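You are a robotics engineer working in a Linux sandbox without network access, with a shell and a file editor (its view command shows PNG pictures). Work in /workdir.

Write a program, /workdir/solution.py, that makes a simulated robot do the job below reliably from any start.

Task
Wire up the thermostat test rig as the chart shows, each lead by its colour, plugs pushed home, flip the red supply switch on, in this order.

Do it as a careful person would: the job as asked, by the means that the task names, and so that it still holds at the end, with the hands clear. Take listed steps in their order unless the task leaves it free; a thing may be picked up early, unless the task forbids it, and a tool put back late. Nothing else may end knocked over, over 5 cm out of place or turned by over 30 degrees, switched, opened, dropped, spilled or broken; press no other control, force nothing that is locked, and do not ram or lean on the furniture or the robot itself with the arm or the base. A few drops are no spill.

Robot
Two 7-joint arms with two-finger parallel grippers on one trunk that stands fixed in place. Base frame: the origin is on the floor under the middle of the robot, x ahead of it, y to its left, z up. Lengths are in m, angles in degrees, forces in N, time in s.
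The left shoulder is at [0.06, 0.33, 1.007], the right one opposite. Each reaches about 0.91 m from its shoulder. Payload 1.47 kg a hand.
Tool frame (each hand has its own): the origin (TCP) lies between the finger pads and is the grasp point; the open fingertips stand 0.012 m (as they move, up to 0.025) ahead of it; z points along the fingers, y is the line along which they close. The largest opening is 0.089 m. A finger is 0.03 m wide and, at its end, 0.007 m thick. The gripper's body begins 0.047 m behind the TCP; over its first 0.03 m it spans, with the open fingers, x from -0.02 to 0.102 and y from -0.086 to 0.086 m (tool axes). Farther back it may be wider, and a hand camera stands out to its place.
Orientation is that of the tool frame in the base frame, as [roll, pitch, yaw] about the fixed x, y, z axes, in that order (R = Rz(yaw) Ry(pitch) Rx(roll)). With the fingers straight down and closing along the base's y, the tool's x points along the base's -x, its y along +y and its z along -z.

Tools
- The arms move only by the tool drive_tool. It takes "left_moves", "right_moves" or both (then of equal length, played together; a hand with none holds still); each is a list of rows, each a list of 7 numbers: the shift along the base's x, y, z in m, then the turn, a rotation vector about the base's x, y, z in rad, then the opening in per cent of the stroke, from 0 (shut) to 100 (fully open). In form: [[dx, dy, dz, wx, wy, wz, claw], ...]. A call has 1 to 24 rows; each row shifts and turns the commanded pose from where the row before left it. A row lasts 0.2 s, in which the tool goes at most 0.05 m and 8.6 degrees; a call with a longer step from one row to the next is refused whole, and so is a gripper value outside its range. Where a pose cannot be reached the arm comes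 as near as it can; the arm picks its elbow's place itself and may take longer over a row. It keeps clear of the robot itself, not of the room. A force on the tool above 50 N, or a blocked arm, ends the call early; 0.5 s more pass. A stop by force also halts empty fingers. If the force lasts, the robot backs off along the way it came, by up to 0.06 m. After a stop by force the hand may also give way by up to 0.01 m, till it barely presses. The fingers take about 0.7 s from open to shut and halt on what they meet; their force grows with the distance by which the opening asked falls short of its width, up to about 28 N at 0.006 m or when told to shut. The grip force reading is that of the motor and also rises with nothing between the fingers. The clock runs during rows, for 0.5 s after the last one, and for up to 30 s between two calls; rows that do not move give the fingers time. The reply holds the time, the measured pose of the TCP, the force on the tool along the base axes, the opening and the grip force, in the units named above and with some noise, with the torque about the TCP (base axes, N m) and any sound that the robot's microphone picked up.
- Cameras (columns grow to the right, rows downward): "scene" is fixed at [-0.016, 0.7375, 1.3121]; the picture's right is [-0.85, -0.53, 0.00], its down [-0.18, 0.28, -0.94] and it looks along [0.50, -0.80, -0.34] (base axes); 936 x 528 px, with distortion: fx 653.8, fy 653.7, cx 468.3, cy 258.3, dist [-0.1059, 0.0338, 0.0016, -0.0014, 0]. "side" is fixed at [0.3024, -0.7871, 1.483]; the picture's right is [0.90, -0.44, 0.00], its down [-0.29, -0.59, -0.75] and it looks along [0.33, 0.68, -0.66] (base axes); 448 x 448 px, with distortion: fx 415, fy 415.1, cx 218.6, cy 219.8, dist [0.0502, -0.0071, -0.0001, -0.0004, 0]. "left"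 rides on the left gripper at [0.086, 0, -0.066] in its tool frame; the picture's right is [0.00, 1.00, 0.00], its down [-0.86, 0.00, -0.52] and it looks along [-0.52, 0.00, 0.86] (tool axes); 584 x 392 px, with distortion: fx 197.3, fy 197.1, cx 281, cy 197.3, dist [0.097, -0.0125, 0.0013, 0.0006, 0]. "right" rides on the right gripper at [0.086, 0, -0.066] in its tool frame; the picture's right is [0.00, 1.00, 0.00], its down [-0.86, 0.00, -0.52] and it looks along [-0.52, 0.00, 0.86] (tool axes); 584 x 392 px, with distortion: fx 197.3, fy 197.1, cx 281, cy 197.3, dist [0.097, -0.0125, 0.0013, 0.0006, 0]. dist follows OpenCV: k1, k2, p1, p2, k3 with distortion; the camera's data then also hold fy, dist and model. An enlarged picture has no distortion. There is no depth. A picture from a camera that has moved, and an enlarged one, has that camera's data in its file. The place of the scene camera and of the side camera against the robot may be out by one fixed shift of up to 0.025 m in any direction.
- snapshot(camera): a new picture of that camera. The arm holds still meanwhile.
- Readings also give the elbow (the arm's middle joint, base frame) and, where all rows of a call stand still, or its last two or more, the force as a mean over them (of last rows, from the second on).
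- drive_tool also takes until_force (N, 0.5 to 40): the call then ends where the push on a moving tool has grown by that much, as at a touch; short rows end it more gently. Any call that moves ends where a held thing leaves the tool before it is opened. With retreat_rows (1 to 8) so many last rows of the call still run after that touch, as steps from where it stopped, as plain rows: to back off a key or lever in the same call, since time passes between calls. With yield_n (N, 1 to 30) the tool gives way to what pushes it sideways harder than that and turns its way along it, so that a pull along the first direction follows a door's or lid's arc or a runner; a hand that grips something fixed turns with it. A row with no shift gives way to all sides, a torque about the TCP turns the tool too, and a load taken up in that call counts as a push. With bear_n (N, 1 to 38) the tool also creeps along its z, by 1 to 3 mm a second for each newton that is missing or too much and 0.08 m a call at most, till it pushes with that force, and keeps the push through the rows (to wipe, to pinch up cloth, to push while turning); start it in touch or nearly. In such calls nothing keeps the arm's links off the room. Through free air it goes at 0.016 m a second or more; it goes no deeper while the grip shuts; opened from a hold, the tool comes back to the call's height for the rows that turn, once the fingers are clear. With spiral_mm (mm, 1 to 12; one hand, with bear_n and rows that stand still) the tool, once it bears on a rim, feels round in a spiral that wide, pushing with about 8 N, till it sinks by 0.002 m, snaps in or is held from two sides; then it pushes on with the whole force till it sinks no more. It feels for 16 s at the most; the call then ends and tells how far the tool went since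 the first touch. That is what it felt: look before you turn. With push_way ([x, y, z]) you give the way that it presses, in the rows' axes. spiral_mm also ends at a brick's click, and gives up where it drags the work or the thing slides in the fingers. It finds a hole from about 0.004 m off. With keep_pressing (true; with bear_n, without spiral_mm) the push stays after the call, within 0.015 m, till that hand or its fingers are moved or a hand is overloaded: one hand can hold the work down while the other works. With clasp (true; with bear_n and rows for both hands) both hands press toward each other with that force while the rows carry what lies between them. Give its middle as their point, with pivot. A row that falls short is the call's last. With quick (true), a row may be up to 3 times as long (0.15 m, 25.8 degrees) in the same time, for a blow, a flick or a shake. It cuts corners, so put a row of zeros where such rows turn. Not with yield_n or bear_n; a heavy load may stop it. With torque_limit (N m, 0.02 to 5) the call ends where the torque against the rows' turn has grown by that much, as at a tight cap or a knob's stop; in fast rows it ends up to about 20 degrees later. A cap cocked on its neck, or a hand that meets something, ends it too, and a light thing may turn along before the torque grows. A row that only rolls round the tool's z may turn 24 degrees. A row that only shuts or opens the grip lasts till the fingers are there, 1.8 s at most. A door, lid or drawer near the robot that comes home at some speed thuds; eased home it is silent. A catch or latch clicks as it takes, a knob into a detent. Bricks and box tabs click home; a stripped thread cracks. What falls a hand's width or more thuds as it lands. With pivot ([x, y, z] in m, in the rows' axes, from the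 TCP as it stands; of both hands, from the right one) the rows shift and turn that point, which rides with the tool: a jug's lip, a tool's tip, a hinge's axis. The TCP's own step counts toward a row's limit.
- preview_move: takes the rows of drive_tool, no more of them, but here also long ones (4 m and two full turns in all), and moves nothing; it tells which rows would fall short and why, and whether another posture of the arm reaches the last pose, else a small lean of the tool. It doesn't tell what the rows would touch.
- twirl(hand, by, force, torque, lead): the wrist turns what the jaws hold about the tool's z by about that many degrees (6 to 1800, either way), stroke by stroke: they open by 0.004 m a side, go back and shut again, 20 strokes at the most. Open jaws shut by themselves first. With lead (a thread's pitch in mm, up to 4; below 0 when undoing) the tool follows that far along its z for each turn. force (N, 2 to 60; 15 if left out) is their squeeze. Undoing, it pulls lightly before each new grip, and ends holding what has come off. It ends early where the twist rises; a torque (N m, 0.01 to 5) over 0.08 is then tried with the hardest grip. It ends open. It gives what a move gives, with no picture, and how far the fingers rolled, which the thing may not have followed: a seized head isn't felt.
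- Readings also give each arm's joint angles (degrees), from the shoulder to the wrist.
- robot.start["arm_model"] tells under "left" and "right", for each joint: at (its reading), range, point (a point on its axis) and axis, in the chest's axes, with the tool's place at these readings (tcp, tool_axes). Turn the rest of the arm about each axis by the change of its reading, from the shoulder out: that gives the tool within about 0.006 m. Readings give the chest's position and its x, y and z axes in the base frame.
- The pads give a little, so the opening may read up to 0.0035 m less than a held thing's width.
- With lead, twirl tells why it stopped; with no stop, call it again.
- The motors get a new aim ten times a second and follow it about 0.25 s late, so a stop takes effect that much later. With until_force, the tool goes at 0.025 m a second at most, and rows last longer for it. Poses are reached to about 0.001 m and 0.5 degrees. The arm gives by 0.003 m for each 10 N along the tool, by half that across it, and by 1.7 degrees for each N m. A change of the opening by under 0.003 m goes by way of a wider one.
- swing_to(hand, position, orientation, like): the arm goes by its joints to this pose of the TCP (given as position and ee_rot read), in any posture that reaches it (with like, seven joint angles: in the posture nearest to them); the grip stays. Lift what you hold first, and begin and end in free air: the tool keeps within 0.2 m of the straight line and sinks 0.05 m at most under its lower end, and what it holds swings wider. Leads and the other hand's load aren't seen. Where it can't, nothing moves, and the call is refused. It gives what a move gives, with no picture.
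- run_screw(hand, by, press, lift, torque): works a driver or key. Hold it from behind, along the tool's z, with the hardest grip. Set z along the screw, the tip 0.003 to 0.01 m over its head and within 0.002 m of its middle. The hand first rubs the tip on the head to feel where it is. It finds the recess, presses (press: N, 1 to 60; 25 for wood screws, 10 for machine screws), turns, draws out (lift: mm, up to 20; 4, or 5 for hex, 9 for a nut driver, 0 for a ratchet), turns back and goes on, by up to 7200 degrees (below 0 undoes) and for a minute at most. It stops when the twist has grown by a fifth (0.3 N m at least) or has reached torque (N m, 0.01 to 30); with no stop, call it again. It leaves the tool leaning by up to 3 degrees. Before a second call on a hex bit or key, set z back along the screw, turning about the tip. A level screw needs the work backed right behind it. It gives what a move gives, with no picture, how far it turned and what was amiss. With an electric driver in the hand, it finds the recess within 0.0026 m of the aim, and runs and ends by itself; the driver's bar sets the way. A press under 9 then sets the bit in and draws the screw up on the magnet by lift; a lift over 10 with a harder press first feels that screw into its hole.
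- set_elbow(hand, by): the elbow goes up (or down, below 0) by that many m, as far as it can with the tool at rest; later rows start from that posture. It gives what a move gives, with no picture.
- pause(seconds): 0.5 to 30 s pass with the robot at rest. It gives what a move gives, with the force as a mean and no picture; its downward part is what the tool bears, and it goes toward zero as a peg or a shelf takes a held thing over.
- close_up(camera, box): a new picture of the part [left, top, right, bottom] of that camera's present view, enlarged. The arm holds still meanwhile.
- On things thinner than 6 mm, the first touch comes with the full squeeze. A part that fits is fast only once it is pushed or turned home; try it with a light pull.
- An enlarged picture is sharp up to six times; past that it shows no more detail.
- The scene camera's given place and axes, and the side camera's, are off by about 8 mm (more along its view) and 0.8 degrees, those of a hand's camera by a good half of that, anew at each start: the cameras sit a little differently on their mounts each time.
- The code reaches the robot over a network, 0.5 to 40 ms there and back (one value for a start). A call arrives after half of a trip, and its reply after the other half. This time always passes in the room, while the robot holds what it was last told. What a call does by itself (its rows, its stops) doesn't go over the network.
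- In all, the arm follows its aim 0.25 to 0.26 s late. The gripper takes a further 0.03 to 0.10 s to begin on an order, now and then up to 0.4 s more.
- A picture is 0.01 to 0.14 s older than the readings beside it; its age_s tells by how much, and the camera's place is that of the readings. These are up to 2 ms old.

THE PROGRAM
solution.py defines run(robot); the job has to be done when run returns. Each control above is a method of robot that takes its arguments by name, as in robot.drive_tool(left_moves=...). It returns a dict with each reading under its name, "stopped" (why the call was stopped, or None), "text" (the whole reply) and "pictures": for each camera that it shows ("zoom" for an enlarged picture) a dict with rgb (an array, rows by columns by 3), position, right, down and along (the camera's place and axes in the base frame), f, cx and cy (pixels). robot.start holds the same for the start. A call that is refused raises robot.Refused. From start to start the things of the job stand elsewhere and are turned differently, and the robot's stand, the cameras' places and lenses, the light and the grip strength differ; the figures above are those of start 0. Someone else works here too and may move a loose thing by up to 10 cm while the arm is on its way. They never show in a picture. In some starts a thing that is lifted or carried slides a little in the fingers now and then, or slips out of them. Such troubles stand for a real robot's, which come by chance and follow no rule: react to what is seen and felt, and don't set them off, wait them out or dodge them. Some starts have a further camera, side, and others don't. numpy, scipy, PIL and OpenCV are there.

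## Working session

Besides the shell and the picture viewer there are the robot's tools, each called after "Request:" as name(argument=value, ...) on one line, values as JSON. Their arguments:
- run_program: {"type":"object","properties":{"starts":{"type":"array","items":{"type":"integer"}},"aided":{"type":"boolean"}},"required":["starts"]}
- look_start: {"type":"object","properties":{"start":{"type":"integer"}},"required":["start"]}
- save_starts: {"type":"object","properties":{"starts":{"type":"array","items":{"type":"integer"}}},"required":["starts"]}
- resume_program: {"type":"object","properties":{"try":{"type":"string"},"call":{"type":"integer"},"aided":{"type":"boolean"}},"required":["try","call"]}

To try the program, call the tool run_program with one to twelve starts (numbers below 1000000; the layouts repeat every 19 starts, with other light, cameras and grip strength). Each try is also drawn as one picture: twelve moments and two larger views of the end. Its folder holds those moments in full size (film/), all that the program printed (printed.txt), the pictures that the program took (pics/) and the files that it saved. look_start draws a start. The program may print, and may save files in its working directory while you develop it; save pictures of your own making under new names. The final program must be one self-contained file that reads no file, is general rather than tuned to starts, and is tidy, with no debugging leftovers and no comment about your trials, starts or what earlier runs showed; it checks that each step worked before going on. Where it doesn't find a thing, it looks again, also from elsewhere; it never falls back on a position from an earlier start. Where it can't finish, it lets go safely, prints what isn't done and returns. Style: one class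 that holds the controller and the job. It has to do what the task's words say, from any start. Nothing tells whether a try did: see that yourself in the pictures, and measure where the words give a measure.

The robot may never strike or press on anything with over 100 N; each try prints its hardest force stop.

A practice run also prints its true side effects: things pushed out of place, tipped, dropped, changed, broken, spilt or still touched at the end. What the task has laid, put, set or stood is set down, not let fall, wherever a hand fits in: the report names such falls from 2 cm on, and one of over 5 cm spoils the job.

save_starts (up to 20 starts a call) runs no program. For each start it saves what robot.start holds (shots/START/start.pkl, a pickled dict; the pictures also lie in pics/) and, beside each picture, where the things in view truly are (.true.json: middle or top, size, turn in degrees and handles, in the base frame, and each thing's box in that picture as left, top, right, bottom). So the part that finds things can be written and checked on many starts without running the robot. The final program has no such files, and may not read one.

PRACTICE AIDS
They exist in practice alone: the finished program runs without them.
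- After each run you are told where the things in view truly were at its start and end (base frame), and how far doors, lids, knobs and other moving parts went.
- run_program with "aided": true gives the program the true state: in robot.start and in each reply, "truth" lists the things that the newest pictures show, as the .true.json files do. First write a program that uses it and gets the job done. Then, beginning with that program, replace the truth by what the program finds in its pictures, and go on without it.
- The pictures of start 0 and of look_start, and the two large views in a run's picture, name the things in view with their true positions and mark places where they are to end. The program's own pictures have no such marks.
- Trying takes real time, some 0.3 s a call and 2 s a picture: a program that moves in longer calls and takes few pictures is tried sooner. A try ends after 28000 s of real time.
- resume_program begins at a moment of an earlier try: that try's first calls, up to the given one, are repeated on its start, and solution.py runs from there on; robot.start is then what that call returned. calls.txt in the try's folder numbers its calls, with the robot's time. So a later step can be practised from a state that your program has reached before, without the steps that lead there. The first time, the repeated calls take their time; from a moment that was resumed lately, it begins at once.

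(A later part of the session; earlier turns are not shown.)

```bash
cd /workdir; sed -n 780,1140p core.py
```

```text
        apart, nearest = cKDTree(other.track).query(lead.track)
        return (apart < 0.0035) & (lead.shown < np.minimum(0.85, other.shown[nearest]))

    def over(self, plug, points, margin):
        """Which of the points lie on a plug's footprint."""
        return (np.abs((points - plug.centre) @ turn(plug.heading))[:, :2] < BODY[:2] + margin).all(axis=1)

    def shows_plug(self, views, socket):
        """Whether a survey's views show the colour of its lead where the plug in a socket would be."""
        view, colour = views[int(SOCKET_Y[socket] < views[0].eye[1])], self.colour[socket]
        image = likeness(view.rgb, colour, 0.4)
        top = grid(np.linspace(-0.026, -0.008, 8), SOCKET_Y[socket] + np.array([-0.002, 0, 0.002]), [0.004])
        return np.median(np.nan_to_num(sample(view, image, top))) > (0.8 * np.median(image) if colour == "white" else 0.4)

    def survey(self, hand, attempt):
        """Looks down on the table, from another place at each attempt. Returns the leads by colour."""
        eye, pitch = VANTAGES[attempt % len(VANTAGES)]
        self.make_room(hand)
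        self.travel(hand, self.eye_pose(eye, 5.0 * HANDS[hand], pitch))
        views = [self.balance(self.look(hand, [-0.185, -0.02 + 0.19 * side, LYING_Z], 325)) for side in (1, -1)]
        for socket in sorted(self.filled):
            if not self.shows_plug(views, socket):
                self.inspect(socket)
        maps = self.map_leads(views)
        return {colour: self.find_lead(colour, views, maps) for colour in COLOURS}

    def astray(self, socket, points):
        """How far the points lie to the side of the stretch between a socket and the plugged end of its lead."""
        partner, side = self.partner(socket), self.side(socket)
        beyond = side * (points[:, 1] - SOCKET_Y[socket])
        return np.maximum(beyond, side * (SOCKET_Y[partner] - points[:, 1])) if partner in self.filled else beyond

    def free_end(self, leads, socket):
        """The end of a lead that is meant for a socket.

        It has the plug (None if it is not seen), the cable's line from there on, and the points and lines of all
        else. snare tells how far along that line it is last held down by a plugged lead, out of its way to the
        socket; uppermost are the sockets of loose ends that lie across it there. It is adrift if the lead's other
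        end is loose too and has gone over the table's edge, where it may pull the whole lead down.
        """
        lead, side = leads[self.colour[socket]], self.side(socket)
        others = [other for other in leads.values() if other is not lead]
        end = Record(socket=socket, plug=None, line=lead.line, snare=0.0, uppermost=[], tied=bool(lead.sockets),
                     adrift=False, clutter=np.vstack([other.points for other in others]),
                     strands=[other.line for other in others if other.line is not None])
        if lead.line is None:
            return end
        way = -1 if lead.sockets or side * (lead.line[-1, 1] - lead.line[0, 1]) > 0 else 1
        end.line, end.shown, end.plug = lead.line[::way], lead.shown[::way], lead.plugs[::way][0]
        if not end.tied and lead.plugs[::way][1] is None:
            end.adrift = end.plug.score > PLAIN and outside(end.line, TABLE).any()
        astray = self.astray(socket, end.line) > 0.04
        for other in others:
            if other.sockets:
                held = astray & self.passes_under(lead, other)[::way]
                if lead.colour in self.caught:  # any crossing may be the one that holds it
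                    held = cKDTree(other.track).query(lead.track[::way])[0] < 0.0035
                held = np.flatnonzero(held[:125])  # nearer its socket, the cable is off the table
                end.snare = max(end.snare, 0.002 * held.max(initial=0))
                if other.plugs[1] and (length(end.line[held] - other.plugs[1].centre) < 0.12).any():
                    end.uppermost.append(self.partner(other.sockets[0]))
        if end.plug:
            local = (lead.points - end.plug.centre) @ turn(end.plug.heading)
            own_loop = (np.abs(local[:, 1]) > 0.0115) & (local[:, 0] > -0.028)
            around = np.vstack([end.clutter, lead.points[own_loop]])
            around = around[length(around - end.plug.centre) < 0.09]
            on_top = self.over(end.plug, around, -0.001)
            around[on_top, 2] = np.maximum(around[on_top, 2], LYING_Z + BODY[2] + CABLE)
            end.plug.around = around
        return end

    # ---------------------------------------------------------------- planning a grip

    def grasp_pose(self, plug, grip):
        """The tool pose at which the open fingers stand on either side of a plug."""
        pitch = np.radians(grip.pitch)
        frame = turn(plug.heading, 0.0, grip.lean)
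        pose = np.array([*plug.centre, plug.heading, grip.pitch, grip.lean])
        pose[:3] += frame[:, 0] * (BODY[0] - grip.nose - TIP * np.sin(pitch) - FINGER * np.cos(pitch))
        tips = grid([-FINGER, FINGER], [-grip.gap / 2 - 0.007, grip.gap / 2 + 0.007], [TIP]).reshape(-1, 3)
        lowest = (pose[:3] + tips @ tool_axes(pose).T)[:, 2].min()
        floor = max(TABLE_Z + grip.lift, plug.centre[2] - 0.009)
        return raised(pose, (floor - lowest) / frame[2, 2])

    def judge_grip(self, plug, grip):
        """Fills in a grip's pose, the share of the plug's side that it holds and what is in its way."""
        grip.pose = self.grasp_pose(plug, grip)
        axes = tool_axes(grip.pose)
        side = grid(np.linspace(-0.014, 0.014, 15), [0], np.linspace(-0.0055, 0.0055, 12)).reshape(-1, 3)
        side = (plug.centre + side @ turn(plug.heading, 0.0, grip.lean).T - grip.pose[:3]) @ axes
        grip.hold = np.mean((np.abs(side[:, 0]) < FINGER) & (side[:, 2] < TIP))
        x, y, z = ((plug.around - grip.pose[:3]) @ axes).T
        level = (np.abs(x) < FINGER + 0.001) & (z < TIP + 0.0003)
        blocking = level & (np.abs(y) < grip.gap / 2 + np.where(z < TIP - 0.006, 0.008, 0.002))
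        trodden = level & ~blocking & (np.abs(y) < grip.gap / 2 + np.where(z < TIP - 0.006, 0.0155, 0.008))
        grip.hindrance = (3 * blocking.sum() + 0.4 * trodden.sum()) / 60.0
        grip.firm = abs(grip.lean) <= 9 and grip.hold > 0.24
        grip.cost = (grip.hindrance + 6 * max(0.0, 0.6 - grip.hold) + 0.03 * abs(grip.lean)
                     + 0.02 * abs(grip.pitch - 11) + 40 * (0.023 - grip.gap))
        return grip

    def grips(self, plug):
        """The ways to take a plug by its body that keep the hand off the rig, the best first."""
        found = []
        for pitch, gap, lift in product((5, 11, 18, 26), (0.023, 0.018), (0.001, 0.0053)):
            for lean in sorted(range(-21, 22, 3), key=abs):
                grip = Record(pitch=pitch, gap=gap, lift=lift, lean=lean, nose=0.004)
                if self.clearance(self.grasp_pose(plug, grip), gap) > 0.003:
                    found.append(self.judge_grip(plug, grip))
                    break
        return sorted((grip for grip in found if grip.hold > 0.12), key=lambda grip: grip.cost)

    def in_hand(self, plug, pose):
        """A plug's centre and axes in the frame of the tool at that pose."""
        axes = tool_axes(pose)
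        return Record(colour=plug.colour, centre=axes.T @ (plug.centre - pose[:3]), axes=axes.T @ plug.axes)

    def at_pose(self, held, pose):
        axes = tool_axes(pose)
        return Record(colour=held.colour, centre=pose[:3] + axes @ held.centre, axes=axes @ held.axes)

    def holding_pose(self, held, centre, yaw):
        """The tool pose that holds a plug level with its centre at a point."""
        pitch = np.degrees(np.arctan2(held.axes[2, 0], -held.axes[0, 0]))
        return np.array([*(centre - turn(yaw, pitch) @ DOWN @ held.centre), yaw, pitch, 0.0])

    def before(self, socket):
        """Where the centre of a plug is held with its pin a little in front of its socket."""
        return np.array([-BODY[0] - PIN[self.colour[socket]] - 0.016, SOCKET_Y[socket], 0.0])

    def way_to_grasp(self, grasp):
        """Two waypoints that lead down to a grasp: one high up, which sees it from the side, and one just above."""
        axes = turn(grasp[3])
        aside = axes[:, 1] * np.sign(axes[:2, 1] @ ([-0.17, -0.02] - grasp[:2]) + 1e-9)
        high = self.eye_pose(grasp[:3] - 0.045 * axes[:, 0] + 0.10 * aside + [0, 0, 0.16], grasp[3], grasp[4])
        high[0] = min(high[0], -0.085)
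        return [high, raised(grasp, 0.032)]

    def way_to_place(self, held, start, centre):
        """Waypoints that carry a plug from a pose to a point, low, but over the cables that leave the rig."""
        yaw, now = 360.0 * round(start[3] / 360.0), self.at_pose(held, start).centre
        low, high = sorted([now[1], centre[1]])
        crosses = any(low - 0.025 < SOCKET_Y[socket] < high + 0.025 for socket in self.filled)
        lane = min(-0.13 if crosses else -0.075, centre[0])
        lifted = raised(start, np.clip(CARRY_Z - now[2], 0.0, 0.018))
        clear = np.array([min(lifted[0], lane), lifted[1] + np.clip(centre[1] - now[1], -0.015, 0.015),
                          start[2] + CARRY_Z - now[2], *start[3:5], 0.0])
        hover = centre[0] - (0.012 if centre[2] > LYING_Z + 0.01 else 0.0)
        stations = [[lane, centre[1], CARRY_Z], [hover, centre[1], CARRY_Z], centre]
        return [lifted, clear] + [self.holding_pose(held, np.array(station), yaw) for station in stations]

    def resting_places(self, end):
        """Free places to lay a plug down pointing at the rig: near its socket, halfway there and where it is."""
        places = grid(np.arange(-0.17, -0.05, 0.004), np.arange(*WORK_AREA[:, 1], 0.004), [LYING_Z]).reshape(-1, 3)
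        crowd = crowding(end.clutter, places, 0.027) / 60.0
        ys = np.linspace(SOCKET_Y[end.socket], end.plug.centre[1], 3)
        return [places[np.argmin(crowd + 25 * length(places - [-0.08, y, LYING_Z]))] for y in ys]

    def plan(self, plug, grips, centre, onward):
        """A hand and one of the grips with which the plug gets to a point and that much farther; or None."""
        leftward = wrap(plug.heading) > 0 if abs(wrap(plug.heading)) > 20 else centre[1] > 0.1
        hands = ["left", "right"] if leftward else ["right", "left"]
        options = [(grip.cost + 0.7 * rank + 1.0 * (winding != 0), hand, winding, grip)
                   for rank, hand in enumerate(hands) for winding in (0, 360 * HANDS[hand]) for grip in grips]
        tried = set()
        for _, hand, winding, grip in sorted(options, key=lambda option: option[0]):
            grasp = grip.pose.copy()
            grasp[3] = wrap(plug.heading) + winding
            if (hand, winding, grip.pitch) in tried or not -60 < HANDS[hand] * grasp[3] < 340:
                continue
            tried.add((hand, winding, grip.pitch))
            carry = self.way_to_place(self.in_hand(plug, grasp), grasp, centre)
            if self.reaches(hand, [*self.way_to_grasp(grasp), grasp, *carry, shifted(carry[-1], x=onward)]):
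                return hand, Record(**{**vars(grip), "pose": grasp})
        return None

    # ---------------------------------------------------------------- taking and laying down

    def approach(self, hand, high):
        """Takes the hand to a pose over the table, turning it while it is well up."""
        pose = self.pose(hand)
        between = (pose + 3 * high) / 4
        between[2] = max(between[2], high[2] + 0.02)
        return not self.move(hand, between, high) and self.is_at(hand, high, 0.01, 5.0)

    def close_on(self, hand, grasp):
        """Lowers the open fingers to a grasp and shuts them, unless something lies under them."""
        self.move(hand, raised(grasp, 0.016))
        self.settle(hand, raised(grasp, 0.016))
        self.move(hand, grasp, step=0.002, until_force=4)
        if self.pose(hand)[2] - grasp[2] > 0.005:
            self.note("something lies under the fingers")
            return False
        self.set_gap(hand, 0.0)
        return True

    def examine(self, hand, plug, grasp):
        """Goes to just above a grasp, looking at the plug from two sides. Returns the plug as seen, or None."""
        high, above = self.way_to_grasp(grasp)
        if not self.approach(hand, high):
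            self.note("the hand did not get to the plug")
            return None
        views = [self.look(hand, plug.centre, 110)]
        if self.move(hand, shifted(raised(above, 0.03), x=-0.01), above):
            self.note("the hand was stopped on its way down")
            return None
        views.append(self.look(hand, plug.centre, 150))
        for along, across in ((1, 0), (3, 2)):
            seen = self.search_plug(plug, views, [0.004, 0.004, 0.0025, 6, 4, 8], along, across)
            if min(seen.support, seen.end_support) > 0.8:
                break
        if seen.support < 0.4 or length(seen.centre - plug.centre) > 0.017 or self.is_reversed(seen, views[0]):
            self.note(f"the {plug.colour} plug does not lie as it seemed to")
            return None
        return seen

    def take(self, hand, plug, grip):
        """Goes to a plug and grips it. Returns how it sits in the hand, or None."""
        self.gap[hand] = grip.gap
        seen = self.examine(hand, plug, grip.pose)
        if seen is None:
            return None
        leans = [grip.lean + more for more in (0, -3, 3, -6, 6) if abs(grip.lean + more) <= 21]
        grasps = (self.grasp_pose(seen, Record(**{**vars(grip), "lean": lean})) for lean in leans)
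        grasp = next((grasp for grasp in grasps if self.clearance(grasp, grip.gap) > 0.0008), None)
        if grasp is None:
            self.note(f"the {plug.colour} plug leaves the fingers too little room")
            return None
        grasp[3] = grip.pose[3] + wrap(grasp[3] - grip.pose[3])
        if not self.close_on(hand, grasp):
            return None
        if not 0.0095 < self.width(hand) < 0.0148:
            self.note(f"the fingers shut on {1000 * self.width(hand):.1f} mm, which is not a plug alone")
            self.set_gap(hand, grip.gap)
            return None
        pose = self.pose(hand)
        seen.axes = turn(pose[3], seen.rise, pose[5])
        held = self.in_hand(seen, pose)
        held.centre[1] = 0.0
        return held

    def lead_along(self, hand, *waypoints):
        """Takes a lead through the waypoints. Returns whether it got through.

        A lead that pulls twice at the same place is caught; the hand then gives it slack.
        """
        poses, stop = np.array(self.steps(self.pose(hand), waypoints, 0.005, 3.0)), -np.inf
        first = 1
        while self.move(hand, *poses[first:], step=0.007, swing=4.0, until_force=TUG):
            if self.width(hand) < 0.001:
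                return False
            here = np.argmin(length((poses - self.pose(hand)) * [1, 1, 1, 0.001, 0.001, 0.001]))
            if here < stop + 5:
                self.note("the lead is caught")
                self.move(hand, *poses[max(here - 8, min(here, 4)):here + 1][::-1])
                return False
            stop, first = here, max(here - 2, min(here + 1, 2))
            self.move(hand, poses[first])
        return True

    def carry(self, hand, held, centre):
        """Carries the held plug to just over or before a point. Returns whether it got there; else the hand is empty."""
        way = self.way_to_place(held, self.pose(hand), centre)
        arrived = self.lead_along(hand, *way[:-1])
        if self.width(hand) < 0.009:
            self.note(f"the {held.colour} plug slipped out of the fingers")
            self.let_go(hand)
            return False
        if not arrived:
            self.caught.add(held.colour)
            self.lower(hand)
        return arrived

    def lower(self, hand, gap=0.019):
        """Lowers what the hand holds till it, or the fingers, touch the table, and lets go."""
        pose = self.pose(hand)
        tips = pose[:3] + grid([-FINGER, FINGER], [-0.018, 0.018], [TIP]).reshape(-1, 3) @ tool_axes(pose).T
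        low = shifted(pose, z=TABLE_Z + 0.001 - tips[:, 2].min())
        if pose[2] < low[2] + 0.02 or not self.move(hand, shifted(low, z=0.016), step=0.004, until_force=4):
            self.move(hand, low, step=0.0015, until_force=4)
        self.let_go(hand, gap)

    def let_go(self, hand, gap=0.019):
        """Opens the fingers a little and takes them up and away."""
        self.set_gap(hand, gap)
        self.move(hand, shifted(raised(self.pose(hand), 0.024), x=-0.004), step=0.008)

    def lay_down(self, hand, held, places):
        """Lays the held plug on the first of the places that the hand reaches, else where the hand is."""
        self.note(f"laying the {held.colour} plug down for a new grip")
        place = next((p for p in places if self.reaches(hand, self.way_to_place(held, self.pose(hand), p))), None)
        if place is None or self.carry(hand, held, place):
            self.lower(hand)

    # ---------------------------------------------------------------- bringing a plug into the open

    def dragged(self, chain, targets):
        """Where the first point of a chain ends up when its last point is drawn straight to each target."""
        links = length(np.diff(chain, axis=0))
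        chains = np.repeat(chain[None], len(targets), axis=0)
        for share in np.linspace(0, 1, 17)[1:]:
            chains[:, -1] = chain[-1] + share * (targets - chain[-1])
            for i in reversed(range(len(links))):
                chains[:, i] = chains[:, i + 1] + links[i] * unit(chains[:, i] - chains[:, i + 1])
        return chains[:, 0]

    def keeps_aside(self, tether, pulls):
        """Whether each pull on a tether's first point leaves all of it to one side; else it curls round a finger."""
        points, ways = tether[1:] - tether[0], unit(pulls)
        along, aside = points @ ways.T, points @ (ways[:, ::-1] * [-1, 1]).T
        passed = along < length(pulls) + 0.02
        return ~(passed & (aside * np.sign(aside[-1]) < 0.3 * along - 0.015)).any(axis=0)

    def cable_spots(self, end):
        """The points of a lead's line at which its cable can be gripped: their number, heading and a cost."""
        for i in range(25, len(end.line) - 25, 5):
            spot, chord = end.line[i], end.line[i + 8] - end.line[i - 8]
            if (spot[2] > TABLE_Z + 0.014 or length(chord) < 0.029 or 0.002 * i < end.snare + 0.02
                    or end.shown[i - 3:i + 4].mean() < 0.5 or outside(spot, WORK_AREA) > 0.045
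                    or any(length(spot[:2] - place) < 0.025 for place in self.barred)):
                continue
            strands = np.vstack([*end.strands, end.line[:i - 25], end.line[i + 25:]])
            off_points, off_strands = (np.abs((points - spot) @ turn(bearing(chord)))[:, :2].max(axis=1)
                                       for points in (end.clutter, strands))
            strand_near = np.interp(off_strands.min(initial=1.0) - FINGER, [0.003, 0.009], [2.5, 0.0])
            yield i, bearing(chord), np.sum(off_points < FINGER + 0.002) / 25.0 + strand_near

    def draws(self, end, stride):
        """Ways to bring a lead's end into the open, stride past what holds it down, the best first.

        Each has the spot at which the cable is taken, its heading there, the goal to which it is drawn, the apex
        of the way there and the turn by which the fingers stay in the middle of its bend.
        """
        line, found = end.line[:, :2].copy(), []
        edge = np.flatnonzero(outside(line[:130], TABLE) > 0.003).max(initial=0) * (end.plug is None)
        line[:edge] = line[edge] + np.outer(np.arange(edge, 0, -1), 0.002 * unit(line[edge] - line[edge + 10]))
        targets = grid(*(np.linspace(*WORK_AREA[:, i], count) for i, count in enumerate((9, 30))), [0])
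        targets = targets.reshape(-1, 3)[:, :2]
        high = end.clutter[end.clutter[:, 2] > TABLE_Z + 0.03][::8, :2]
        links, tethers = length(np.diff(end.line, axis=0)), line[-1] - targets
        for i, heading, spot_cost in self.cable_spots(end):
            spot, along = line[i], turn(heading)[:2, 0]
            pulls, slack = targets - spot, links[i:].sum() - length(tethers)
            usable = (unit(pulls) @ along > 0.1) & (length(pulls) > 0.03) & self.keeps_aside(line[i::5], pulls)
            if end.tied:  # the cable needs room to turn back to its socket
                usable &= (slack > 0.025 + 0.02 * length(unit(tethers) - along)) & (length(tethers) > 0.09)
            if not usable.any():
                continue
            goals, pulls = targets[usable], pulls[usable]
            middles = unit(unit(line[-1] - goals) + unit(goals - line[i - 20]))
            plugs = self.dragged(line[i % 10:i + 1:10], goals)
            swung = plugs + 0.05 * (unit(goals - plugs) - middles)  # the stiff cable follows the fingers' turn
            overshoot = np.maximum(outside(plugs, WORK_AREA), outside(swung, WORK_AREA))
            share = np.clip((high - spot) @ pulls.T / length(pulls) ** 2, 0, 1)
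            in_way = (length(high[:, None] - spot - share[..., None] * pulls) < 0.02).any(axis=0)
            astray = np.maximum(self.astray(end.socket, plugs), 0)
            cost = (spot_cost + crowding(end.clutter, plugs, 0.023) / 60.0 + crowding(end.clutter, goals, 0.025) / 200.0
                    + 6.0 * in_way + 3.0 * length(pulls) + 100 * overshoot + 30 * astray * (end.snare > 0)
                    + 80 * np.maximum(end.snare + stride - length(plugs - line[0]), 0))
            if end.tied:
                cost += 6.0 * slack[usable]
```

```bash
cd /workdir; sed -n 1140,1521p core.py
```

```text
                cost += 6.0 * slack[usable]
            else:  # the lead's other end has to stay on the table
                cost += 100 * outside(self.dragged(line[i::10][::-1], goals), TABLE + [[0.04], [-0.04]])
            goal = goals[cost.argmin()]
            apex = np.array([*(7 * spot + goal) / 8, 0.02])
            if edge:  # an end that hangs off the table is hoisted over its edge
                apex[:2] = WORK_AREA[1, 0] - 0.01, (goal[1] + 2 * (line[-1, 1] if end.tied else spot[1])) / 3
                headroom = (links[i:].sum() - 0.02) ** 2 - length(apex[:2] - line[-1]) ** 2
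                apex[2] = np.sqrt(np.clip(headroom, 0.02 ** 2, 0.16 ** 2)) if end.tied else 0.16
            found.append(Record(cost=cost.min(), spot=spot, heading=heading, goal=goal, apex=apex,
                                turn=wrap(bearing(middles[cost.argmin()]) - heading)))
        return sorted(found, key=lambda draw: draw.cost)

    def onto_cable(self, hand, colour, grasp):
        """A grasp shifted sideways onto the cable that the hand sees below it."""
        spot, axes = np.array([*grasp[:2], TABLE_Z + CABLE / 2]), turn(grasp[3])
        view, across = self.look(hand, spot, 130), np.arange(-0.025, 0.0251, 0.0005)
        strip = sample(view, likeness(view.rgb, colour), spot + grid(np.linspace(-0.006, 0.006, 7), across, [0]) @ axes.T)
        profile = np.nan_to_num(strip).mean(axis=0)
        ridge = gaussian_filter1d(profile, 3) - gaussian_filter1d(profile, 12)
        return shifted(grasp, *axes[:, 1] * across[np.argmax(ridge * (1 - (across / 0.028) ** 2))])

    def shed(self, hand, origin):
        """Takes the open fingers up and, tips first, back toward where a draw began: a bend that clings drops off."""
        pose = self.pose(hand)
        way = origin - pose[:2]
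        step = way * min(0.5, 0.07 / length(way))
        ahead, aside = unit(way) @ turn(pose[3])[:2, :2]
        for tilt in (40, 25, 0):
            tipped = np.array([*(pose[:2] + step), 0.055, pose[3], tilt * ahead, tilt * aside])
            if self.clearance(tipped, self.gap[hand]) > 0.01 and self.reaches(hand, [tipped]):
                self.move(hand, shifted(pose, *step / 4, 0.045 - pose[2]), tipped, shifted(tipped, z=0.03),
                          step=0.012, swing=5.0)
                return

    def draw(self, hand, colour, way):
        """Grips a cable and draws it along a way: a pose high up, the grasp, the apex and where it is laid down."""
        high, grasp, apex, drawn = way
        self.note(f"drawing the {colour} lead into the open with the {hand} hand")
        self.gap[hand] = CABLE_GAP
        if not self.approach(hand, high):
            return False
        grasp = self.onto_cable(hand, colour, grasp)
        if self.clearance(grasp, CABLE_GAP) < 0.001 or not self.close_on(hand, grasp):
            return False
        if not 0.001 < self.width(hand) < 0.007:
            self.note(f"the fingers shut on {1000 * self.width(hand):.1f} mm, which is not one cable")
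            self.let_go(hand)
            return False
        through = self.lead_along(hand, raised(grasp, 0.012), apex, raised(drawn, 0.04))
        self.lower(hand, 0.028)
        self.shed(hand, grasp[:2])
        return through

    def draw_out(self, end):
        """Takes a lead by its cable and draws its end into the open. Returns whether there was a way to try."""
        if end.line is None or end.adrift:
            return False
        place, stride = self.drawn.get(end.socket, (np.inf, 0.0))
        stride = min(stride + 0.04, 0.16) if length(place - end.line[0]) < 0.015 else 0.04
        self.drawn[end.socket] = end.line[0], stride
        for draw in self.draws(end, stride)[:10]:
            for hand in sorted(HANDS, key=lambda hand: -HANDS[hand] * (draw.spot[1] + draw.goal[1] + 0.04)):
                yaw = HANDS[hand] * ((HANDS[hand] * (draw.heading + draw.turn / 2) + 15) % 180 - 15) - draw.turn / 2
                grasp = np.array([*draw.spot, TABLE_Z + TIP + 0.0006, yaw, 0.0, 0.0])
                apex = np.array([*draw.apex, yaw + draw.turn / 8, 0.0, 0.0])
                drawn = np.array([*draw.goal, grasp[2], yaw + draw.turn, 0.0, 0.0])
                high = np.array([min(grasp[0], -0.08), grasp[1], 0.08, *grasp[3:]])
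                if min(self.clearance(grasp, CABLE_GAP), self.clearance(drawn, 0.028)) > 0.003 and self.reaches(
                        hand, [high, grasp, apex, raised(drawn, 0.04), drawn]):
                    if self.draw(hand, self.colour[end.socket], (high, grasp, apex, drawn)):
                        self.caught.discard(self.colour[end.socket])
                    else:
                        self.barred.append(draw.spot)
                    return True
        return False

    def touch_pose(self, plug, hand, lean):
        """The pose at which the shut fingers, leaning away from the rig, rest on a plug with their outer edge."""
        side = HANDS[hand]
        pose = np.array([min(plug.centre[0] + 0.001, -0.0135), plug.centre[1], LYING_Z, 90.0 * side, 0.0, -lean * side])
        return shifted(pose, *(np.array([0.0, 0.0, BODY[2]]) - tool_axes(pose) @ [0.0, 0.007 * side, TIP]))

    def sweep(self, plug):
        """Slides a plug that lies near the rig away from it under the fingertips. Returns whether that was tried."""
        if plug.centre[0] < -0.12:
            return False
        for lean, hand in product((25, 32, 40), sorted(HANDS, key=lambda hand: -HANDS[hand] * plug.centre[1])):
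            touch = self.touch_pose(plug, hand, lean)
            way = [*self.way_to_grasp(touch), touch, shifted(touch, x=-0.04)]
            if min(self.clearance(touch, 0.0), self.clearance(way[1], 0.02)) > 0.0012 and self.reaches(hand, way):
                self.note(f"sliding the {plug.colour} plug away from the rig with the {hand} hand")
                self.gap[hand] = 0.02
                seen = self.examine(hand, plug, touch)
                if seen:
                    touch = self.touch_pose(seen, hand, lean)
                    self.set_gap(hand, 0.0)
                    self.move(hand, shifted(raised(touch, 0.015), x=-0.002), shifted(touch, z=0.004), step=0.008)
                    self.settle(hand, shifted(touch, z=0.004))
                    self.move(hand, shifted(touch, z=-0.009), step=0.0007, until_force=3)
                    pose = self.pose(hand)
                    self.move(hand, pose, pose, shifted(pose, x=-0.04), step=0.002, bear_n=3, push_way=[0, 0, -1])
                    self.move(hand, raised(self.pose(hand), 0.03), step=0.01)
                return True
        return False

    # ---------------------------------------------------------------- plugging in

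    def check_hold(self, hand, held):
        """Looks at the plug in the fingers. Returns the view and how it sits, or None if it has slid too far."""
        pose = self.pose(hand)
        guess = self.at_pose(held, pose)
        view = self.look(hand, guess.centre + 0.008 * guess.axes[:, 0], 130)
        seen = self.search_plug(guess, [view], [0.002, 0.001, 0.0015, 4, 4, 0.7], 1)
        slide = length(seen.centre - guess.centre)
        tilt = np.degrees(length(seen.axes[:, 0] - guess.axes[:, 0]))
        if slide > 0.0045 or tilt > 10 or seen.support < 0.25:
            self.note(f"the {held.colour} plug has slid in the fingers")
            return view, None
        return view, self.in_hand(seen, pose) if slide > 0.0015 and seen.end_support > 0.5 else held

    def push(self, hand, distance, force):
        """Pushes the held plug toward the rig, then takes the load off. Returns whether it snapped home."""
        self.move(hand, shifted(self.pose(hand), x=distance), step=max(0.0012, distance / 23), until_force=force)
        snapped = self.heard("snap")
        load = -self.state[f"{hand}_ft_force"][0]
        if load > 4:
            self.move(hand, shifted(self.pose(hand), x=-(load - 2) / 2500))
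        return snapped

    def is_crossed(self, plug, view):
        """Whether the view shows a lead of another colour across the pin of a plug."""
        ahead = plug.centre + grid(np.arange(0.018, 0.044, 0.001), [-0.003, 0, 0.003], [0.003]) @ plug.axes.T
        return any((sample(view, likeness(view.rgb, ink), ahead) > 0.6).all(axis=1).any()
                   for ink in INKS if ink != plug.colour)

    def come_over(self, hand, ready):
        """Backs the held plug, nose down, off a cable on its pin, and brings it down before its socket from above."""
        self.note("taking the plug over what is in its way")
        back, near = shifted(ready, x=-0.08) - [0, 0, 0, 0, 20, 0], shifted(ready, x=0.010)
        self.lead_along(hand, back, shifted(back, z=0.055), shifted(near, z=0.055), near)

    def insert(self, hand, held, socket):
        """Feeds the plug, held before its socket, into it. Returns False if it is still held and not in."""
        pin, yaw = PIN[held.colour], 360.0 * round(self.pose(hand)[3] / 360.0)
        for attempt, rise in enumerate((0.0, 0.0, 0.002, -0.002)):
            ready = self.holding_pose(held, self.before(socket), yaw)
            self.move(hand, ready, step=0.008)
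            self.settle(hand, ready)
            view, held = self.check_hold(hand, held)
            if held is None or not self.is_at(hand, ready):
                return False
            if attempt % 2 == 0 and self.is_crossed(self.at_pose(held, ready), view):
                self.come_over(hand, ready)
                continue
            mouth = self.find_rings(view, [socket], 0.003).get(socket, np.array([0.0, SOCKET_Y[socket], 0.0]))
            start = self.holding_pose(held, mouth + [-BODY[0] - pin - 0.003, 0, rise], yaw)
            self.move(hand, start, step=0.008)
            self.settle(hand, start)
            snapped = self.push(hand, pin + 0.013, 15)
            entered = self.at_pose(held, self.pose(hand)).centre[0] + BODY[0] + pin > 0.0035
            if entered and not snapped and self.width(hand) > 0.009:
                snapped = self.push(hand, 0.012, 22)
            if snapped:
                self.home.add(socket)
            if snapped or entered or self.width(hand) < 0.009:
                return True
            self.move(hand, shifted(self.pose(hand), x=-0.012), step=0.006)
        return False

    def plug_in(self, hand, held, socket, places):
        """Lets go of the held plug in its socket or, failing that, on one of the places. Returns whether it is in."""
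        if not self.insert(hand, held, socket):
            self.lay_down(hand, held, places)
            return False
        self.let_go(hand)
        return True

    def seating_view(self, socket):
        return self.eye_pose(np.array([-0.13, SOCKET_Y[socket], 0.145]), 0.0, 15.0)

    def seating(self, hand, socket):
        """Looks at a socket from above and notes whether it has a plug, fully in. Returns that plug, or None."""
        guess = Record(colour=self.colour[socket], centre=np.array([-BODY[0], SOCKET_Y[socket], 0.0]), axes=np.eye(3))
        pose = self.seating_view(socket)
        pose[3] = 360.0 * round(self.pose(hand)[3] / 360.0)
        self.move(hand, pose)
        plug = self.search_plug(guess, [self.look(hand, guess.centre, 100)], [0.004, 0.001, 0.0002, 10, 0.5, 2], 2)
        present = plug.support > 0.4 and abs(plug.centre[1] - guess.centre[1]) < 0.003
        _, depth = self.seat.setdefault(socket, (hand, plug.centre[0]))
        stands_out = plug.centre[0] < max(guess.centre[0] - SEATED, depth - CREEP) and plug.end_support > 0.4
        (self.filled.add if present else self.filled.discard)(socket)
        if not present or stands_out or socket not in self.home:
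            self.home.discard(socket)
            del self.seat[socket]
        return plug if present else None

    def press_home(self, hand, plug, socket):
        """Grips a plug that sits in its socket anew, farther back, and pushes it home."""
        grasps = (self.grasp_pose(plug, Record(pitch=pitch, gap=0.019, lift=0.001, lean=0, nose=0.008))
                  for pitch in (8, 18, 28))
        grasp = next((g for g in grasps if self.reaches(hand, [raised(g, 0.04), g, shifted(g, x=0.02)])), None)
        if grasp is None:
            return
        self.note(f"pressing the plug in {socket} home")
        self.gap[hand] = 0.019
        if self.move(hand, raised(grasp, 0.04)) or not self.close_on(hand, grasp):
            return
        standoff, start = -BODY[0] - plug.centre[0], self.pose(hand)[0]
        if self.width(hand) < 0.009:
            self.let_go(hand)
        elif self.push(hand, standoff + 0.013, 22) or standoff - (self.pose(hand)[0] - start) < SEATED - 0.0006:
            self.home.add(socket)
            self.let_go(hand)
        else:
            self.replug(hand, self.in_hand(plug, grasp), socket)

    def replug(self, hand, held, socket):
        """Pulls out the held plug, which something keeps from going home, and plugs it in anew."""
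        self.note(f"the plug in {socket} does not go home")
        ready = self.holding_pose(held, self.before(socket), 360.0 * round(self.pose(hand)[3] / 360.0))
        if self.move(hand, shifted(self.pose(hand), x=-0.022), step=0.002, until_force=22):
            self.let_go(hand)
            return
        self.come_over(hand, ready)
        self.plug_in(hand, held, socket, [np.array([-0.09, SOCKET_Y[socket], LYING_Z])])

    def inspect(self, socket):
        """Looks at a socket, with the hand that filled it or the nearer one, and presses its plug home if need be."""
        nearer = "left" if SOCKET_Y[socket] + self.rig[1] > 0 else "right"
        hand = self.seat[socket][0] if socket in self.seat else nearer
        self.make_room(hand)
        if self.pose(hand)[2] > 0.14 or abs(self.pose(hand)[3]) > 30:
            self.travel(hand, shifted(self.seating_view(socket), x=-0.09, z=0.05))
        plug = self.seating(hand, socket)
        if plug is None:
            self.note(f"there is no plug in {socket}")
        elif socket not in self.home:
            self.press_home(hand, plug, socket)
            self.seating(hand, socket)

    def next_end(self, socket):
        """The end that is meant for a socket, or first a more urgent one.

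        That is one that is adrift, or the loose end of a plugged lead that lies across it, or that is too near the
        rig for a firm grip, where more loops would cover its cable.
        """
        leads = self.survey("left" if self.side(socket) > 0 else "right", self.tries[socket])
        end = self.free_end(leads, socket)
        ends = [self.free_end(leads, other) for other in ORDER if other not in self.filled and self.tries[other] < 5]
        adrift, loose = [other for other in ends if other.adrift], [other for other in ends if other.tied]
        across = [other for other in loose if other.socket in end.uppermost and not other.snare]
        cramped = [other for other in loose if other.plug and not any(grip.firm for grip in self.grips(other.plug))]
        return [*adrift, *across, *cramped, end][0]

    def work_on(self, end):
        """Does the next thing that brings a socket its plug: plugging it in, or first making that possible."""
        socket, colour, tries = end.socket, self.colour[end.socket], self.tries[end.socket]
        if end.plug is None:
            self.note(f"the {colour} plug for {socket} is not in sight")
            if tries > 0:
                self.draw_out(end)
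            return
        # Fingers that lean far tend to ride over the plug as they shut.
        grips = [grip for grip in self.grips(end.plug) if abs(grip.lean) <= (18 if tries < 6 else 21)]
        free = [grip for grip in grips if grip.hindrance < 2.0 + 0.5 * tries]
        balked = length(self.balked.pop(socket, np.inf) - end.plug.centre) < 0.012
        if not grips and tries % 2 and self.sweep(end.plug):
            return
        snared = colour in self.caught or (end.snare > 0 and tries < 5)
        if (not free or balked or snared) and self.draw_out(end):
            return
        if balked and self.sweep(end.plug):
            return
        self.caught.discard(colour)
        grips, places = free or grips[:4], self.resting_places(end)
        planned = self.plan(end.plug, [grip for grip in grips if grip.firm], self.before(socket), 0.045)
        direct = planned is not None
        for place in places:
            planned = planned or self.plan(end.plug, grips, place, 0.0)
        if planned is None:
            self.note(f"no hand reaches the {colour} plug")
            if not self.sweep(end.plug):
                self.draw_out(end)
            return
        hand, grip = planned
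        self.note(f"taking the {colour} plug for {socket} with the {hand} hand")
        held = self.take(hand, end.plug, grip)
        if held is None:
            self.balked[socket] = end.plug.centre
        elif not direct or self.width(hand) > 0.0131 or abs(self.pose(hand)[5]) > 10.5:
            self.lay_down(hand, held, places)
        elif self.carry(hand, held, self.before(socket)) and self.plug_in(hand, held, socket, places):
            self.seating(hand, socket)
            if socket in self.home:
                self.note(f"the {colour} plug is home in {socket}")

    def wire_up(self):
        """Fills all sockets, and looks them over till none needs more work. Returns whether all plugs are home."""
        for _ in range(55):
            waiting = [socket for socket in ORDER if socket not in self.home]
            if not waiting:
                seats = dict(self.seat)
                for socket in sorted(SOCKET_Y, key=lambda socket: seats[socket][0]):
                    self.inspect(socket)
                if self.seat == seats:
                    break
                continue
            socket = min(waiting, key=lambda socket: self.tries[socket] // 8)
            if self.tries[socket] >= 16:
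                break
            if socket in self.filled:
                self.inspect(socket)
            else:
                end = self.next_end(socket)
                socket = end.socket
                self.work_on(end)
            self.tries[socket] += 1
        return len(self.home) == len(SOCKET_Y)

    # ---------------------------------------------------------------- the switch

    def lamp_lit(self, view):
        """Whether the supply's lamp, a dark spot on its lid while off, is brighter than the lid."""
        span = np.linspace(-0.008, 0.008, 33)
        lid = np.nan_to_num(sample(view, view.rgb[..., 1].copy(), LAMP + grid(span, span, [0])))
        return cv2.blur(lid, (7, 7))[9:-9, 9:-9].min() > 0.8 * np.median(lid) > 0

    def switch_on(self):
        """Presses the rocker's far half down with the shut fingers, till its lamp is lit."""
        for hand, pitch in (("left", 24), ("left", 36), ("right", 24), ("left", 45), ("right", 40)):
            press = np.array([*(ROCKER_ON - turn(0.0, pitch) @ DOWN @ [FINGER, 0, TIP]), 0.0, pitch, 0.0])
            lookout = self.aimed_pose(ROCKER_ON, 0.19, 15.0 * HANDS[hand], pitch - 6)
            self.make_room(hand)
            self.travel(hand, shifted(lookout, x=-0.08, z=0.03))
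            if not self.reaches(hand, [lookout, shifted(press, z=0.03), shifted(press, z=-0.008)]):
                continue
            self.gap[hand] = 0.0
            self.move(hand, lookout, shifted(press, z=0.03), rest=2)
            self.move(hand, shifted(press, z=0.007), step=0.01)
            self.settle(hand, shifted(press, z=0.007))
            self.move(hand, shifted(press, z=-0.007), step=0.001, until_force=7)
            self.move(hand, shifted(press, z=0.03), step=0.015)
            self.gap[hand] = STROKE
            self.move(hand, lookout)
            if self.lamp_lit(self.look(hand, LAMP, 110)):
                self.switched_on = True
                self.note("the supply is switched on")
                return

    # ---------------------------------------------------------------- the job

    def finish(self):
        """Lays down what a hand still holds, takes both hands clear and tells what is not done."""
        for hand in HANDS if self.rig.any() else ():
            try:
                if self.gap[hand] == 0.0 and self.width(hand) > 0.002:
                    self.lower(hand)
                self.park(hand)
            except self.robot.Refused as refusal:
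                self.note(f"the {hand} hand could not be parked: {refusal}")
        for socket in ORDER:
            if socket not in self.home:
                self.note(f"not done: no plug is home in {socket}")
        if not self.switched_on:
            self.note("not done: the supply is not switched on")

    def run(self):
        try:
            self.find_rig()
            self.calibrate()
            self.read_chart()
            if self.wire_up():
                self.switch_on()
        except (RuntimeError, self.robot.Refused) as error:
            self.note(f"stopping: {error}")
        finally:
            self.finish()


def run(robot):
    RigWirer(robot).run()
```

```bash
cd /workdir; python3 - <<'E'
import ast,re,collections
src=open('core.py').read(); t=ast.parse(src)
words=collections.Counter(re.findall(r'[A-Za-z_]\w*',src))
for n in ast.walk(t):
    if isinstance(n,(ast.FunctionDef,ast.ClassDef)) and words[n.name]<2: print('unused def',n.name)
for n in t.body:
    if isinstance(n,ast.Assign):
        for x in n.targets:
            if isinstance(x,ast.Name) and words[x.id]<2: print('unused const',x.id)
    if isinstance(n,(ast.Import,ast.ImportFrom)):
        for a in n.names:
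            if words[(a.asname or a.name)]<2: print('unused import',a.name)
for f in ast.walk(t):
    if isinstance(f,ast.FunctionDef):
        st={x.id for x in ast.walk(f) if isinstance(x,ast.Name) and isinstance(x.ctx,ast.Store)}|{a.arg for a in f.args.args}
        ld={x.id for x in ast.walk(f) if isinstance(x,ast.Name) and isinstance(x.ctx,ast.Load)}
        u=st-ld-{'_','self'}
        if u: print(f.name,u)
E
grep -nE 'open\(|pickle|truth|imwrite|import os|start [0-9]|trial|run [0-9]' core.py; cp core.py solution.py; md5sum solution.py
```

```text
unused def __init__
3e53bd27b9857749ca6373ecc524e987  solution.py
```

Request:
run_program(starts=[300,301,302,303,304,305,306,307,308,309,310,311])

```text
start 300: the program ran to its end; ended at 670 s after 507 calls; force stops 0; side effects: none; picture: runs/035_start300/film.png
truly, at the start (base frame, m): red lead middle [0.52, -0.147, 0.743]; red plug middle [0.521, 0.073, 0.746], turned 95.0 degrees; red plug middle [0.518, -0.367, 0.746], turned 113.0 degrees; white lead middle [0.402, -0.125, 0.743]; white plug middle [0.391, 0.097, 0.746], turned 106.0 degrees; white plug middle [0.412, -0.348, 0.746], turned 98.0 degrees; orange lead middle [0.476, -0.149, 0.743]; orange plug middle [0.472, 0.071, 0.746], turned 127.0 degrees; orange plug middle [0.479, -0.37, 0.746], turned 111.0 degrees; blue lead middle [0.552, -0.083, 0.743]; blue plug middle [0.544, 0.137, 0.746], turned 118.0 degrees; blue plug middle [0.559, -0.303, 0.746], turned 116.0 degrees; green lead middle [0.433, -0.051, 0.743]; green plug middle [0.432, 0.169, 0.746], turned 110.0 degrees; green plug middle [0.434, -0.271, 0.746], turned 99.0 degrees; red supply switch middle [0.659, 0.128, 0.825], turned to -12.0 degrees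 (shut -12.0, open 12.0)
truly, at the end (base frame, m): red lead middle [0.51, 0.064, 0.76]; red plug middle [0.615, 0.128, 0.786], turned -130.0 degrees; red plug middle [0.615, -0.029, 0.786], turned -87.0 degrees; white lead middle [0.501, -0.01, 0.763]; white plug middle [0.617, 0.037, 0.786], turned -169.0 degrees; white plug middle [0.618, -0.062, 0.786], turned -84.0 degrees; orange lead middle [0.504, -0.16, 0.762]; orange plug middle [0.615, -0.095, 0.786], turned 171.0 degrees; orange plug middle [0.615, -0.232, 0.786], turned 93.0 degrees; blue lead middle [0.507, -0.221, 0.761]; blue plug middle [0.615, -0.128, 0.786], turned -161.0 degrees; blue plug middle [0.615, -0.315, 0.785], turned 14.0 degrees; green lead middle [0.513, -0.279, 0.765]; green plug middle [0.615, -0.161, 0.786], turned -180.0 degrees; green plug middle [0.615, -0.392, 0.786], turned -8.0 degrees; red supply switch middle [0.661, 0.128, 0.825], turned to 12.0 degrees (shut -12.0, open 12.0)
truly, parts that move: red supply switch turns from -12 (shut) to 12 (open) degrees: -12 at the start, -12 to 12 on the way, 12 at the end
[  57.2 s] chart: red joins 12 V SUPPLY and thermostat POWER
[  57.2 s] chart: white joins PROBE and thermostat PROBE
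[  57.2 s] chart: orange joins thermostat HEAT and HEATER
[  57.2 s] chart: blue joins thermostat COOL and FAN
[  57.2 s] chart: green joins thermostat ALARM and ALARM
[  63.8 s] taking the green plug for thermostat ALARM with the left hand
[ 113.3 s] the green plug is home in thermostat ALARM
[ 117.0 s] taking the blue plug for thermostat COOL with the left hand
[ 163.5 s] the blue plug is home in thermostat COOL
[ 168.5 s] taking the orange plug for thermostat HEAT with the left hand
[ 210.2 s] the orange plug is home in thermostat HEAT
[ 216.8 s] taking the orange plug for HEATER with the right hand
[ 258.9 s] the orange plug is home in HEATER
[ 262.9 s] taking the blue plug for FAN with the right hand
[ 276.8 s] laying the blue plug down for a new grip
[ 299.6 s] taking the blue plug for FAN with the right hand
[ 334.0 s] the blue plug is home in FAN
[ 341.3 s] taking the green plug for ALARM with the right hand
[ 376.6 s] the green plug is home in ALARM
[ 383.9 s] taking the red plug for 12 V SUPPLY with the left hand
[ 423.4 s] the red plug is home in 12 V SUPPLY
[ 433.2 s] drawing the red lead into the open with the left hand
[ 474.2 s] taking the red plug for thermostat POWER with the right hand
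[ 511.3 s] the red plug is home in thermostat POWER
[ 517.7 s] taking the white plug for PROBE with the left hand
[ 557.5 s] the white plug is home in PROBE
[ 563.6 s] taking the white plug for thermostat PROBE with the right hand
[ 610.4 s] the white plug is home in thermostat PROBE
[ 668.0 s] the supply is switched on

start 301: the program ran to its end; ended at 715 s after 522 calls; force stops 0; side effects: none; picture: runs/035_start301/film.png
truly, at the start (base frame, m): red lead middle [0.655, -0.168, 0.743]; red plug middle [0.68, 0.05, 0.746], turned 5.0 degrees; red plug middle [0.63, -0.387, 0.746], turned 178.0 degrees; white lead middle [0.492, -0.249, 0.743]; white plug middle [0.483, -0.027, 0.746], turned 106.0 degrees; white plug middle [0.5, -0.472, 0.746], turned 98.0 degrees; orange lead middle [0.581, -0.197, 0.745]; orange plug middle [0.593, 0.021, 0.746], turned 138.0 degrees; orange plug middle [0.601, -0.415, 0.747], turned 102.0 degrees; blue lead middle [0.657, -0.284, 0.743]; blue plug middle [0.666, -0.065, 0.746], turned 92.0 degrees; blue plug middle [0.64, -0.504, 0.746], turned 121.0 degrees; green lead middle [0.587, -0.279, 0.743]; green plug middle [0.606, -0.061, 0.746], turned 170.0 degrees; green plug middle [0.569, -0.497, 0.746], turned 133.0 degrees; red supply switch middle [0.759, 0.028, 0.825], turned to -12.0 degrees (shut -12.0, open 12.0)
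truly, at the end (base frame, m): red lead middle [0.606, -0.042, 0.76]; red plug middle [0.715, 0.028, 0.785], turned 178.0 degrees; red plug middle [0.715, -0.129, 0.785], turned -3.0 degrees; white lead middle [0.602, -0.109, 0.763]; white plug middle [0.718, -0.063, 0.786], turned 102.0 degrees; white plug middle [0.718, -0.162, 0.786], turned 29.0 degrees; orange lead middle [0.608, -0.275, 0.763]; orange plug middle [0.715, -0.195, 0.786], turned -169.0 degrees; orange plug middle [0.715, -0.332, 0.786], turned 119.0 degrees; blue lead middle [0.611, -0.313, 0.762]; blue plug middle [0.715, -0.228, 0.786], turned -68.0 degrees; blue plug middle [0.715, -0.415, 0.786], turned 160.0 degrees; green lead middle [0.622, -0.355, 0.764]; green plug middle [0.715, -0.261, 0.786], turned 153.0 degrees; green plug middle [0.715, -0.492, 0.786], turned 24.0 degrees; red supply switch middle [0.761, 0.028, 0.825], turned to 12.0 degrees (shut -12.0, open 12.0)
truly, parts that move: red supply switch turns from -12 (shut) to 12 (open) degrees: -12 at the start, -12 to 12 on the way, 12 at the end
[  59.3 s] chart: red joins 12 V SUPPLY and thermostat POWER
[  59.3 s] chart: white joins PROBE and thermostat PROBE
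[  59.3 s] chart: orange joins thermostat HEAT and HEATER
[  59.3 s] chart: blue joins thermostat COOL and FAN
[  59.3 s] chart: green joins thermostat ALARM and ALARM
[  70.7 s] taking the green plug for thermostat ALARM with the right hand
[ 106.0 s] taking the plug over what is in its way
[ 135.7 s] the green plug is home in thermostat ALARM
[ 152.1 s] taking the blue plug for thermostat COOL with the right hand
[ 193.7 s] the blue plug is home in thermostat COOL
[ 210.8 s] taking the orange plug for thermostat HEAT with the right hand
[ 251.7 s] the orange plug is home in thermostat HEAT
[ 261.6 s] taking the orange plug for HEATER with the right hand
[ 300.7 s] the orange plug is home in HEATER
[ 305.0 s] taking the blue plug for FAN with the right hand
[ 349.1 s] the blue plug is home in FAN
[ 354.0 s] taking the green plug for ALARM with the right hand
[ 395.4 s] the green plug is home in ALARM
[ 404.8 s] taking the red plug for 12 V SUPPLY with the left hand
[ 419.0 s] laying the red plug down for a new grip
[ 442.6 s] taking the red plug for 12 V SUPPLY with the left hand
[ 475.4 s] the red plug is home in 12 V SUPPLY
[ 485.4 s] drawing the red lead into the open with the left hand
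[ 525.5 s] taking the red plug for thermostat POWER with the right hand
[ 564.0 s] the red plug is home in thermostat POWER
[ 571.4 s] taking the white plug for PROBE with the left hand
[ 610.6 s] the white plug is home in PROBE
[ 616.7 s] taking the white plug for thermostat PROBE with the right hand
[ 661.6 s] the white plug is home in thermostat PROBE
[ 712.5 s] the supply is switched on

start 302: the program ran to its end; ended at 678 s after 494 calls; force stops 0; side effects: none; picture: runs/035_start302/film.png
truly, at the start (base frame, m): red lead middle [0.529, -0.072, 0.743]; red plug middle [0.519, 0.148, 0.746], turned 98.0 degrees; red plug middle [0.537, -0.292, 0.746], turned 90.0 degrees; white lead middle [0.413, -0.062, 0.743]; white plug middle [0.408, 0.16, 0.746], turned 151.0 degrees; white plug middle [0.418, -0.285, 0.746], turned 92.0 degrees; orange lead middle [0.496, -0.118, 0.743]; orange plug middle [0.488, 0.102, 0.746], turned 128.0 degrees; orange plug middle [0.503, -0.339, 0.746], turned 112.0 degrees; blue lead middle [0.546, -0.143, 0.743]; blue plug middle [0.541, 0.077, 0.746], turned 116.0 degrees; blue plug middle [0.55, -0.364, 0.746], turned 117.0 degrees; green lead middle [0.423, -0.182, 0.743]; green plug middle [0.444, 0.037, 0.746], turned 45.0 degrees; green plug middle [0.4, -0.401, 0.746], turned 15.0 degrees; red supply switch middle [0.659, 0.128, 0.825], turned to -12.0 degrees (shut -12.0, open 12.0)
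truly, at the end (base frame, m): red lead middle [0.51, 0.065, 0.76]; red plug middle [0.615, 0.128, 0.786], turned 147.0 degrees; red plug middle [0.615, -0.029, 0.786], turned -1.0 degrees; white lead middle [0.52, 0.021, 0.766]; white plug middle [0.617, 0.037, 0.786], turned 177.0 degrees; white plug middle [0.618, -0.062, 0.786], turned -87.0 degrees; orange lead middle [0.503, -0.16, 0.761]; orange plug middle [0.615, -0.095, 0.785], turned 178.0 degrees; orange plug middle [0.615, -0.232, 0.785], turned -5.0 degrees; blue lead middle [0.508, -0.221, 0.762]; blue plug middle [0.615, -0.128, 0.786], turned -30.0 degrees; blue plug middle [0.615, -0.315, 0.786], turned -24.0 degrees; green lead middle [0.515, -0.263, 0.767]; green plug middle [0.615, -0.161, 0.786], turned -153.0 degrees; green plug middle [0.615, -0.391, 0.786], turned -81.0 degrees; red supply switch middle [0.661, 0.128, 0.825], turned to 12.0 degrees (shut -12.0, open 12.0)
truly, parts that move: red supply switch turns from -12 (shut) to 12 (open) degrees: -12 at the start, -12 to 12 on the way, 12 at the end
[  58.3 s] chart: red joins 12 V SUPPLY and thermostat POWER
[  58.3 s] chart: white joins PROBE and thermostat PROBE
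[  58.3 s] chart: orange joins thermostat HEAT and HEATER
[  58.3 s] chart: blue joins thermostat COOL and FAN
[  58.3 s] chart: green joins thermostat ALARM and ALARM
[  65.6 s] taking the green plug for thermostat ALARM with the left hand
[ 109.1 s] the green plug is home in thermostat ALARM
[ 113.4 s] taking the blue plug for thermostat COOL with the left hand
[ 159.3 s] the blue plug is home in thermostat COOL
[ 163.1 s] taking the orange plug for thermostat HEAT with the left hand
[ 200.4 s] the orange plug is home in thermostat HEAT
[ 208.2 s] taking the orange plug for HEATER with the right hand
[ 244.6 s] the orange plug is home in HEATER
[ 248.7 s] taking the blue plug for FAN with the right hand
[ 291.8 s] the blue plug is home in FAN
[ 300.5 s] taking the green plug for ALARM with the right hand
[ 343.3 s] the green plug is home in ALARM
[ 350.6 s] taking the red plug for 12 V SUPPLY with the left hand
[ 390.4 s] the red plug is home in 12 V SUPPLY
[ 400.8 s] drawing the red lead into the open with the left hand
[ 440.7 s] taking the red plug for thermostat POWER with the right hand
[ 479.9 s] the red plug is home in thermostat POWER
[ 487.4 s] taking the white plug for PROBE with the left hand
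[ 527.0 s] the white plug is home in PROBE
[ 536.4 s] drawing the white lead into the open with the left hand
[ 574.8 s] taking the white plug for thermostat PROBE with the right hand
[ 618.1 s] the white plug is home in thermostat PROBE
[ 674.9 s] the supply is switched on

start 303: the program ran to its end; ended at 1053 s after 837 calls; force stops 12, the hardest at 69 N; side effects: none; picture: runs/035_start303/film.png
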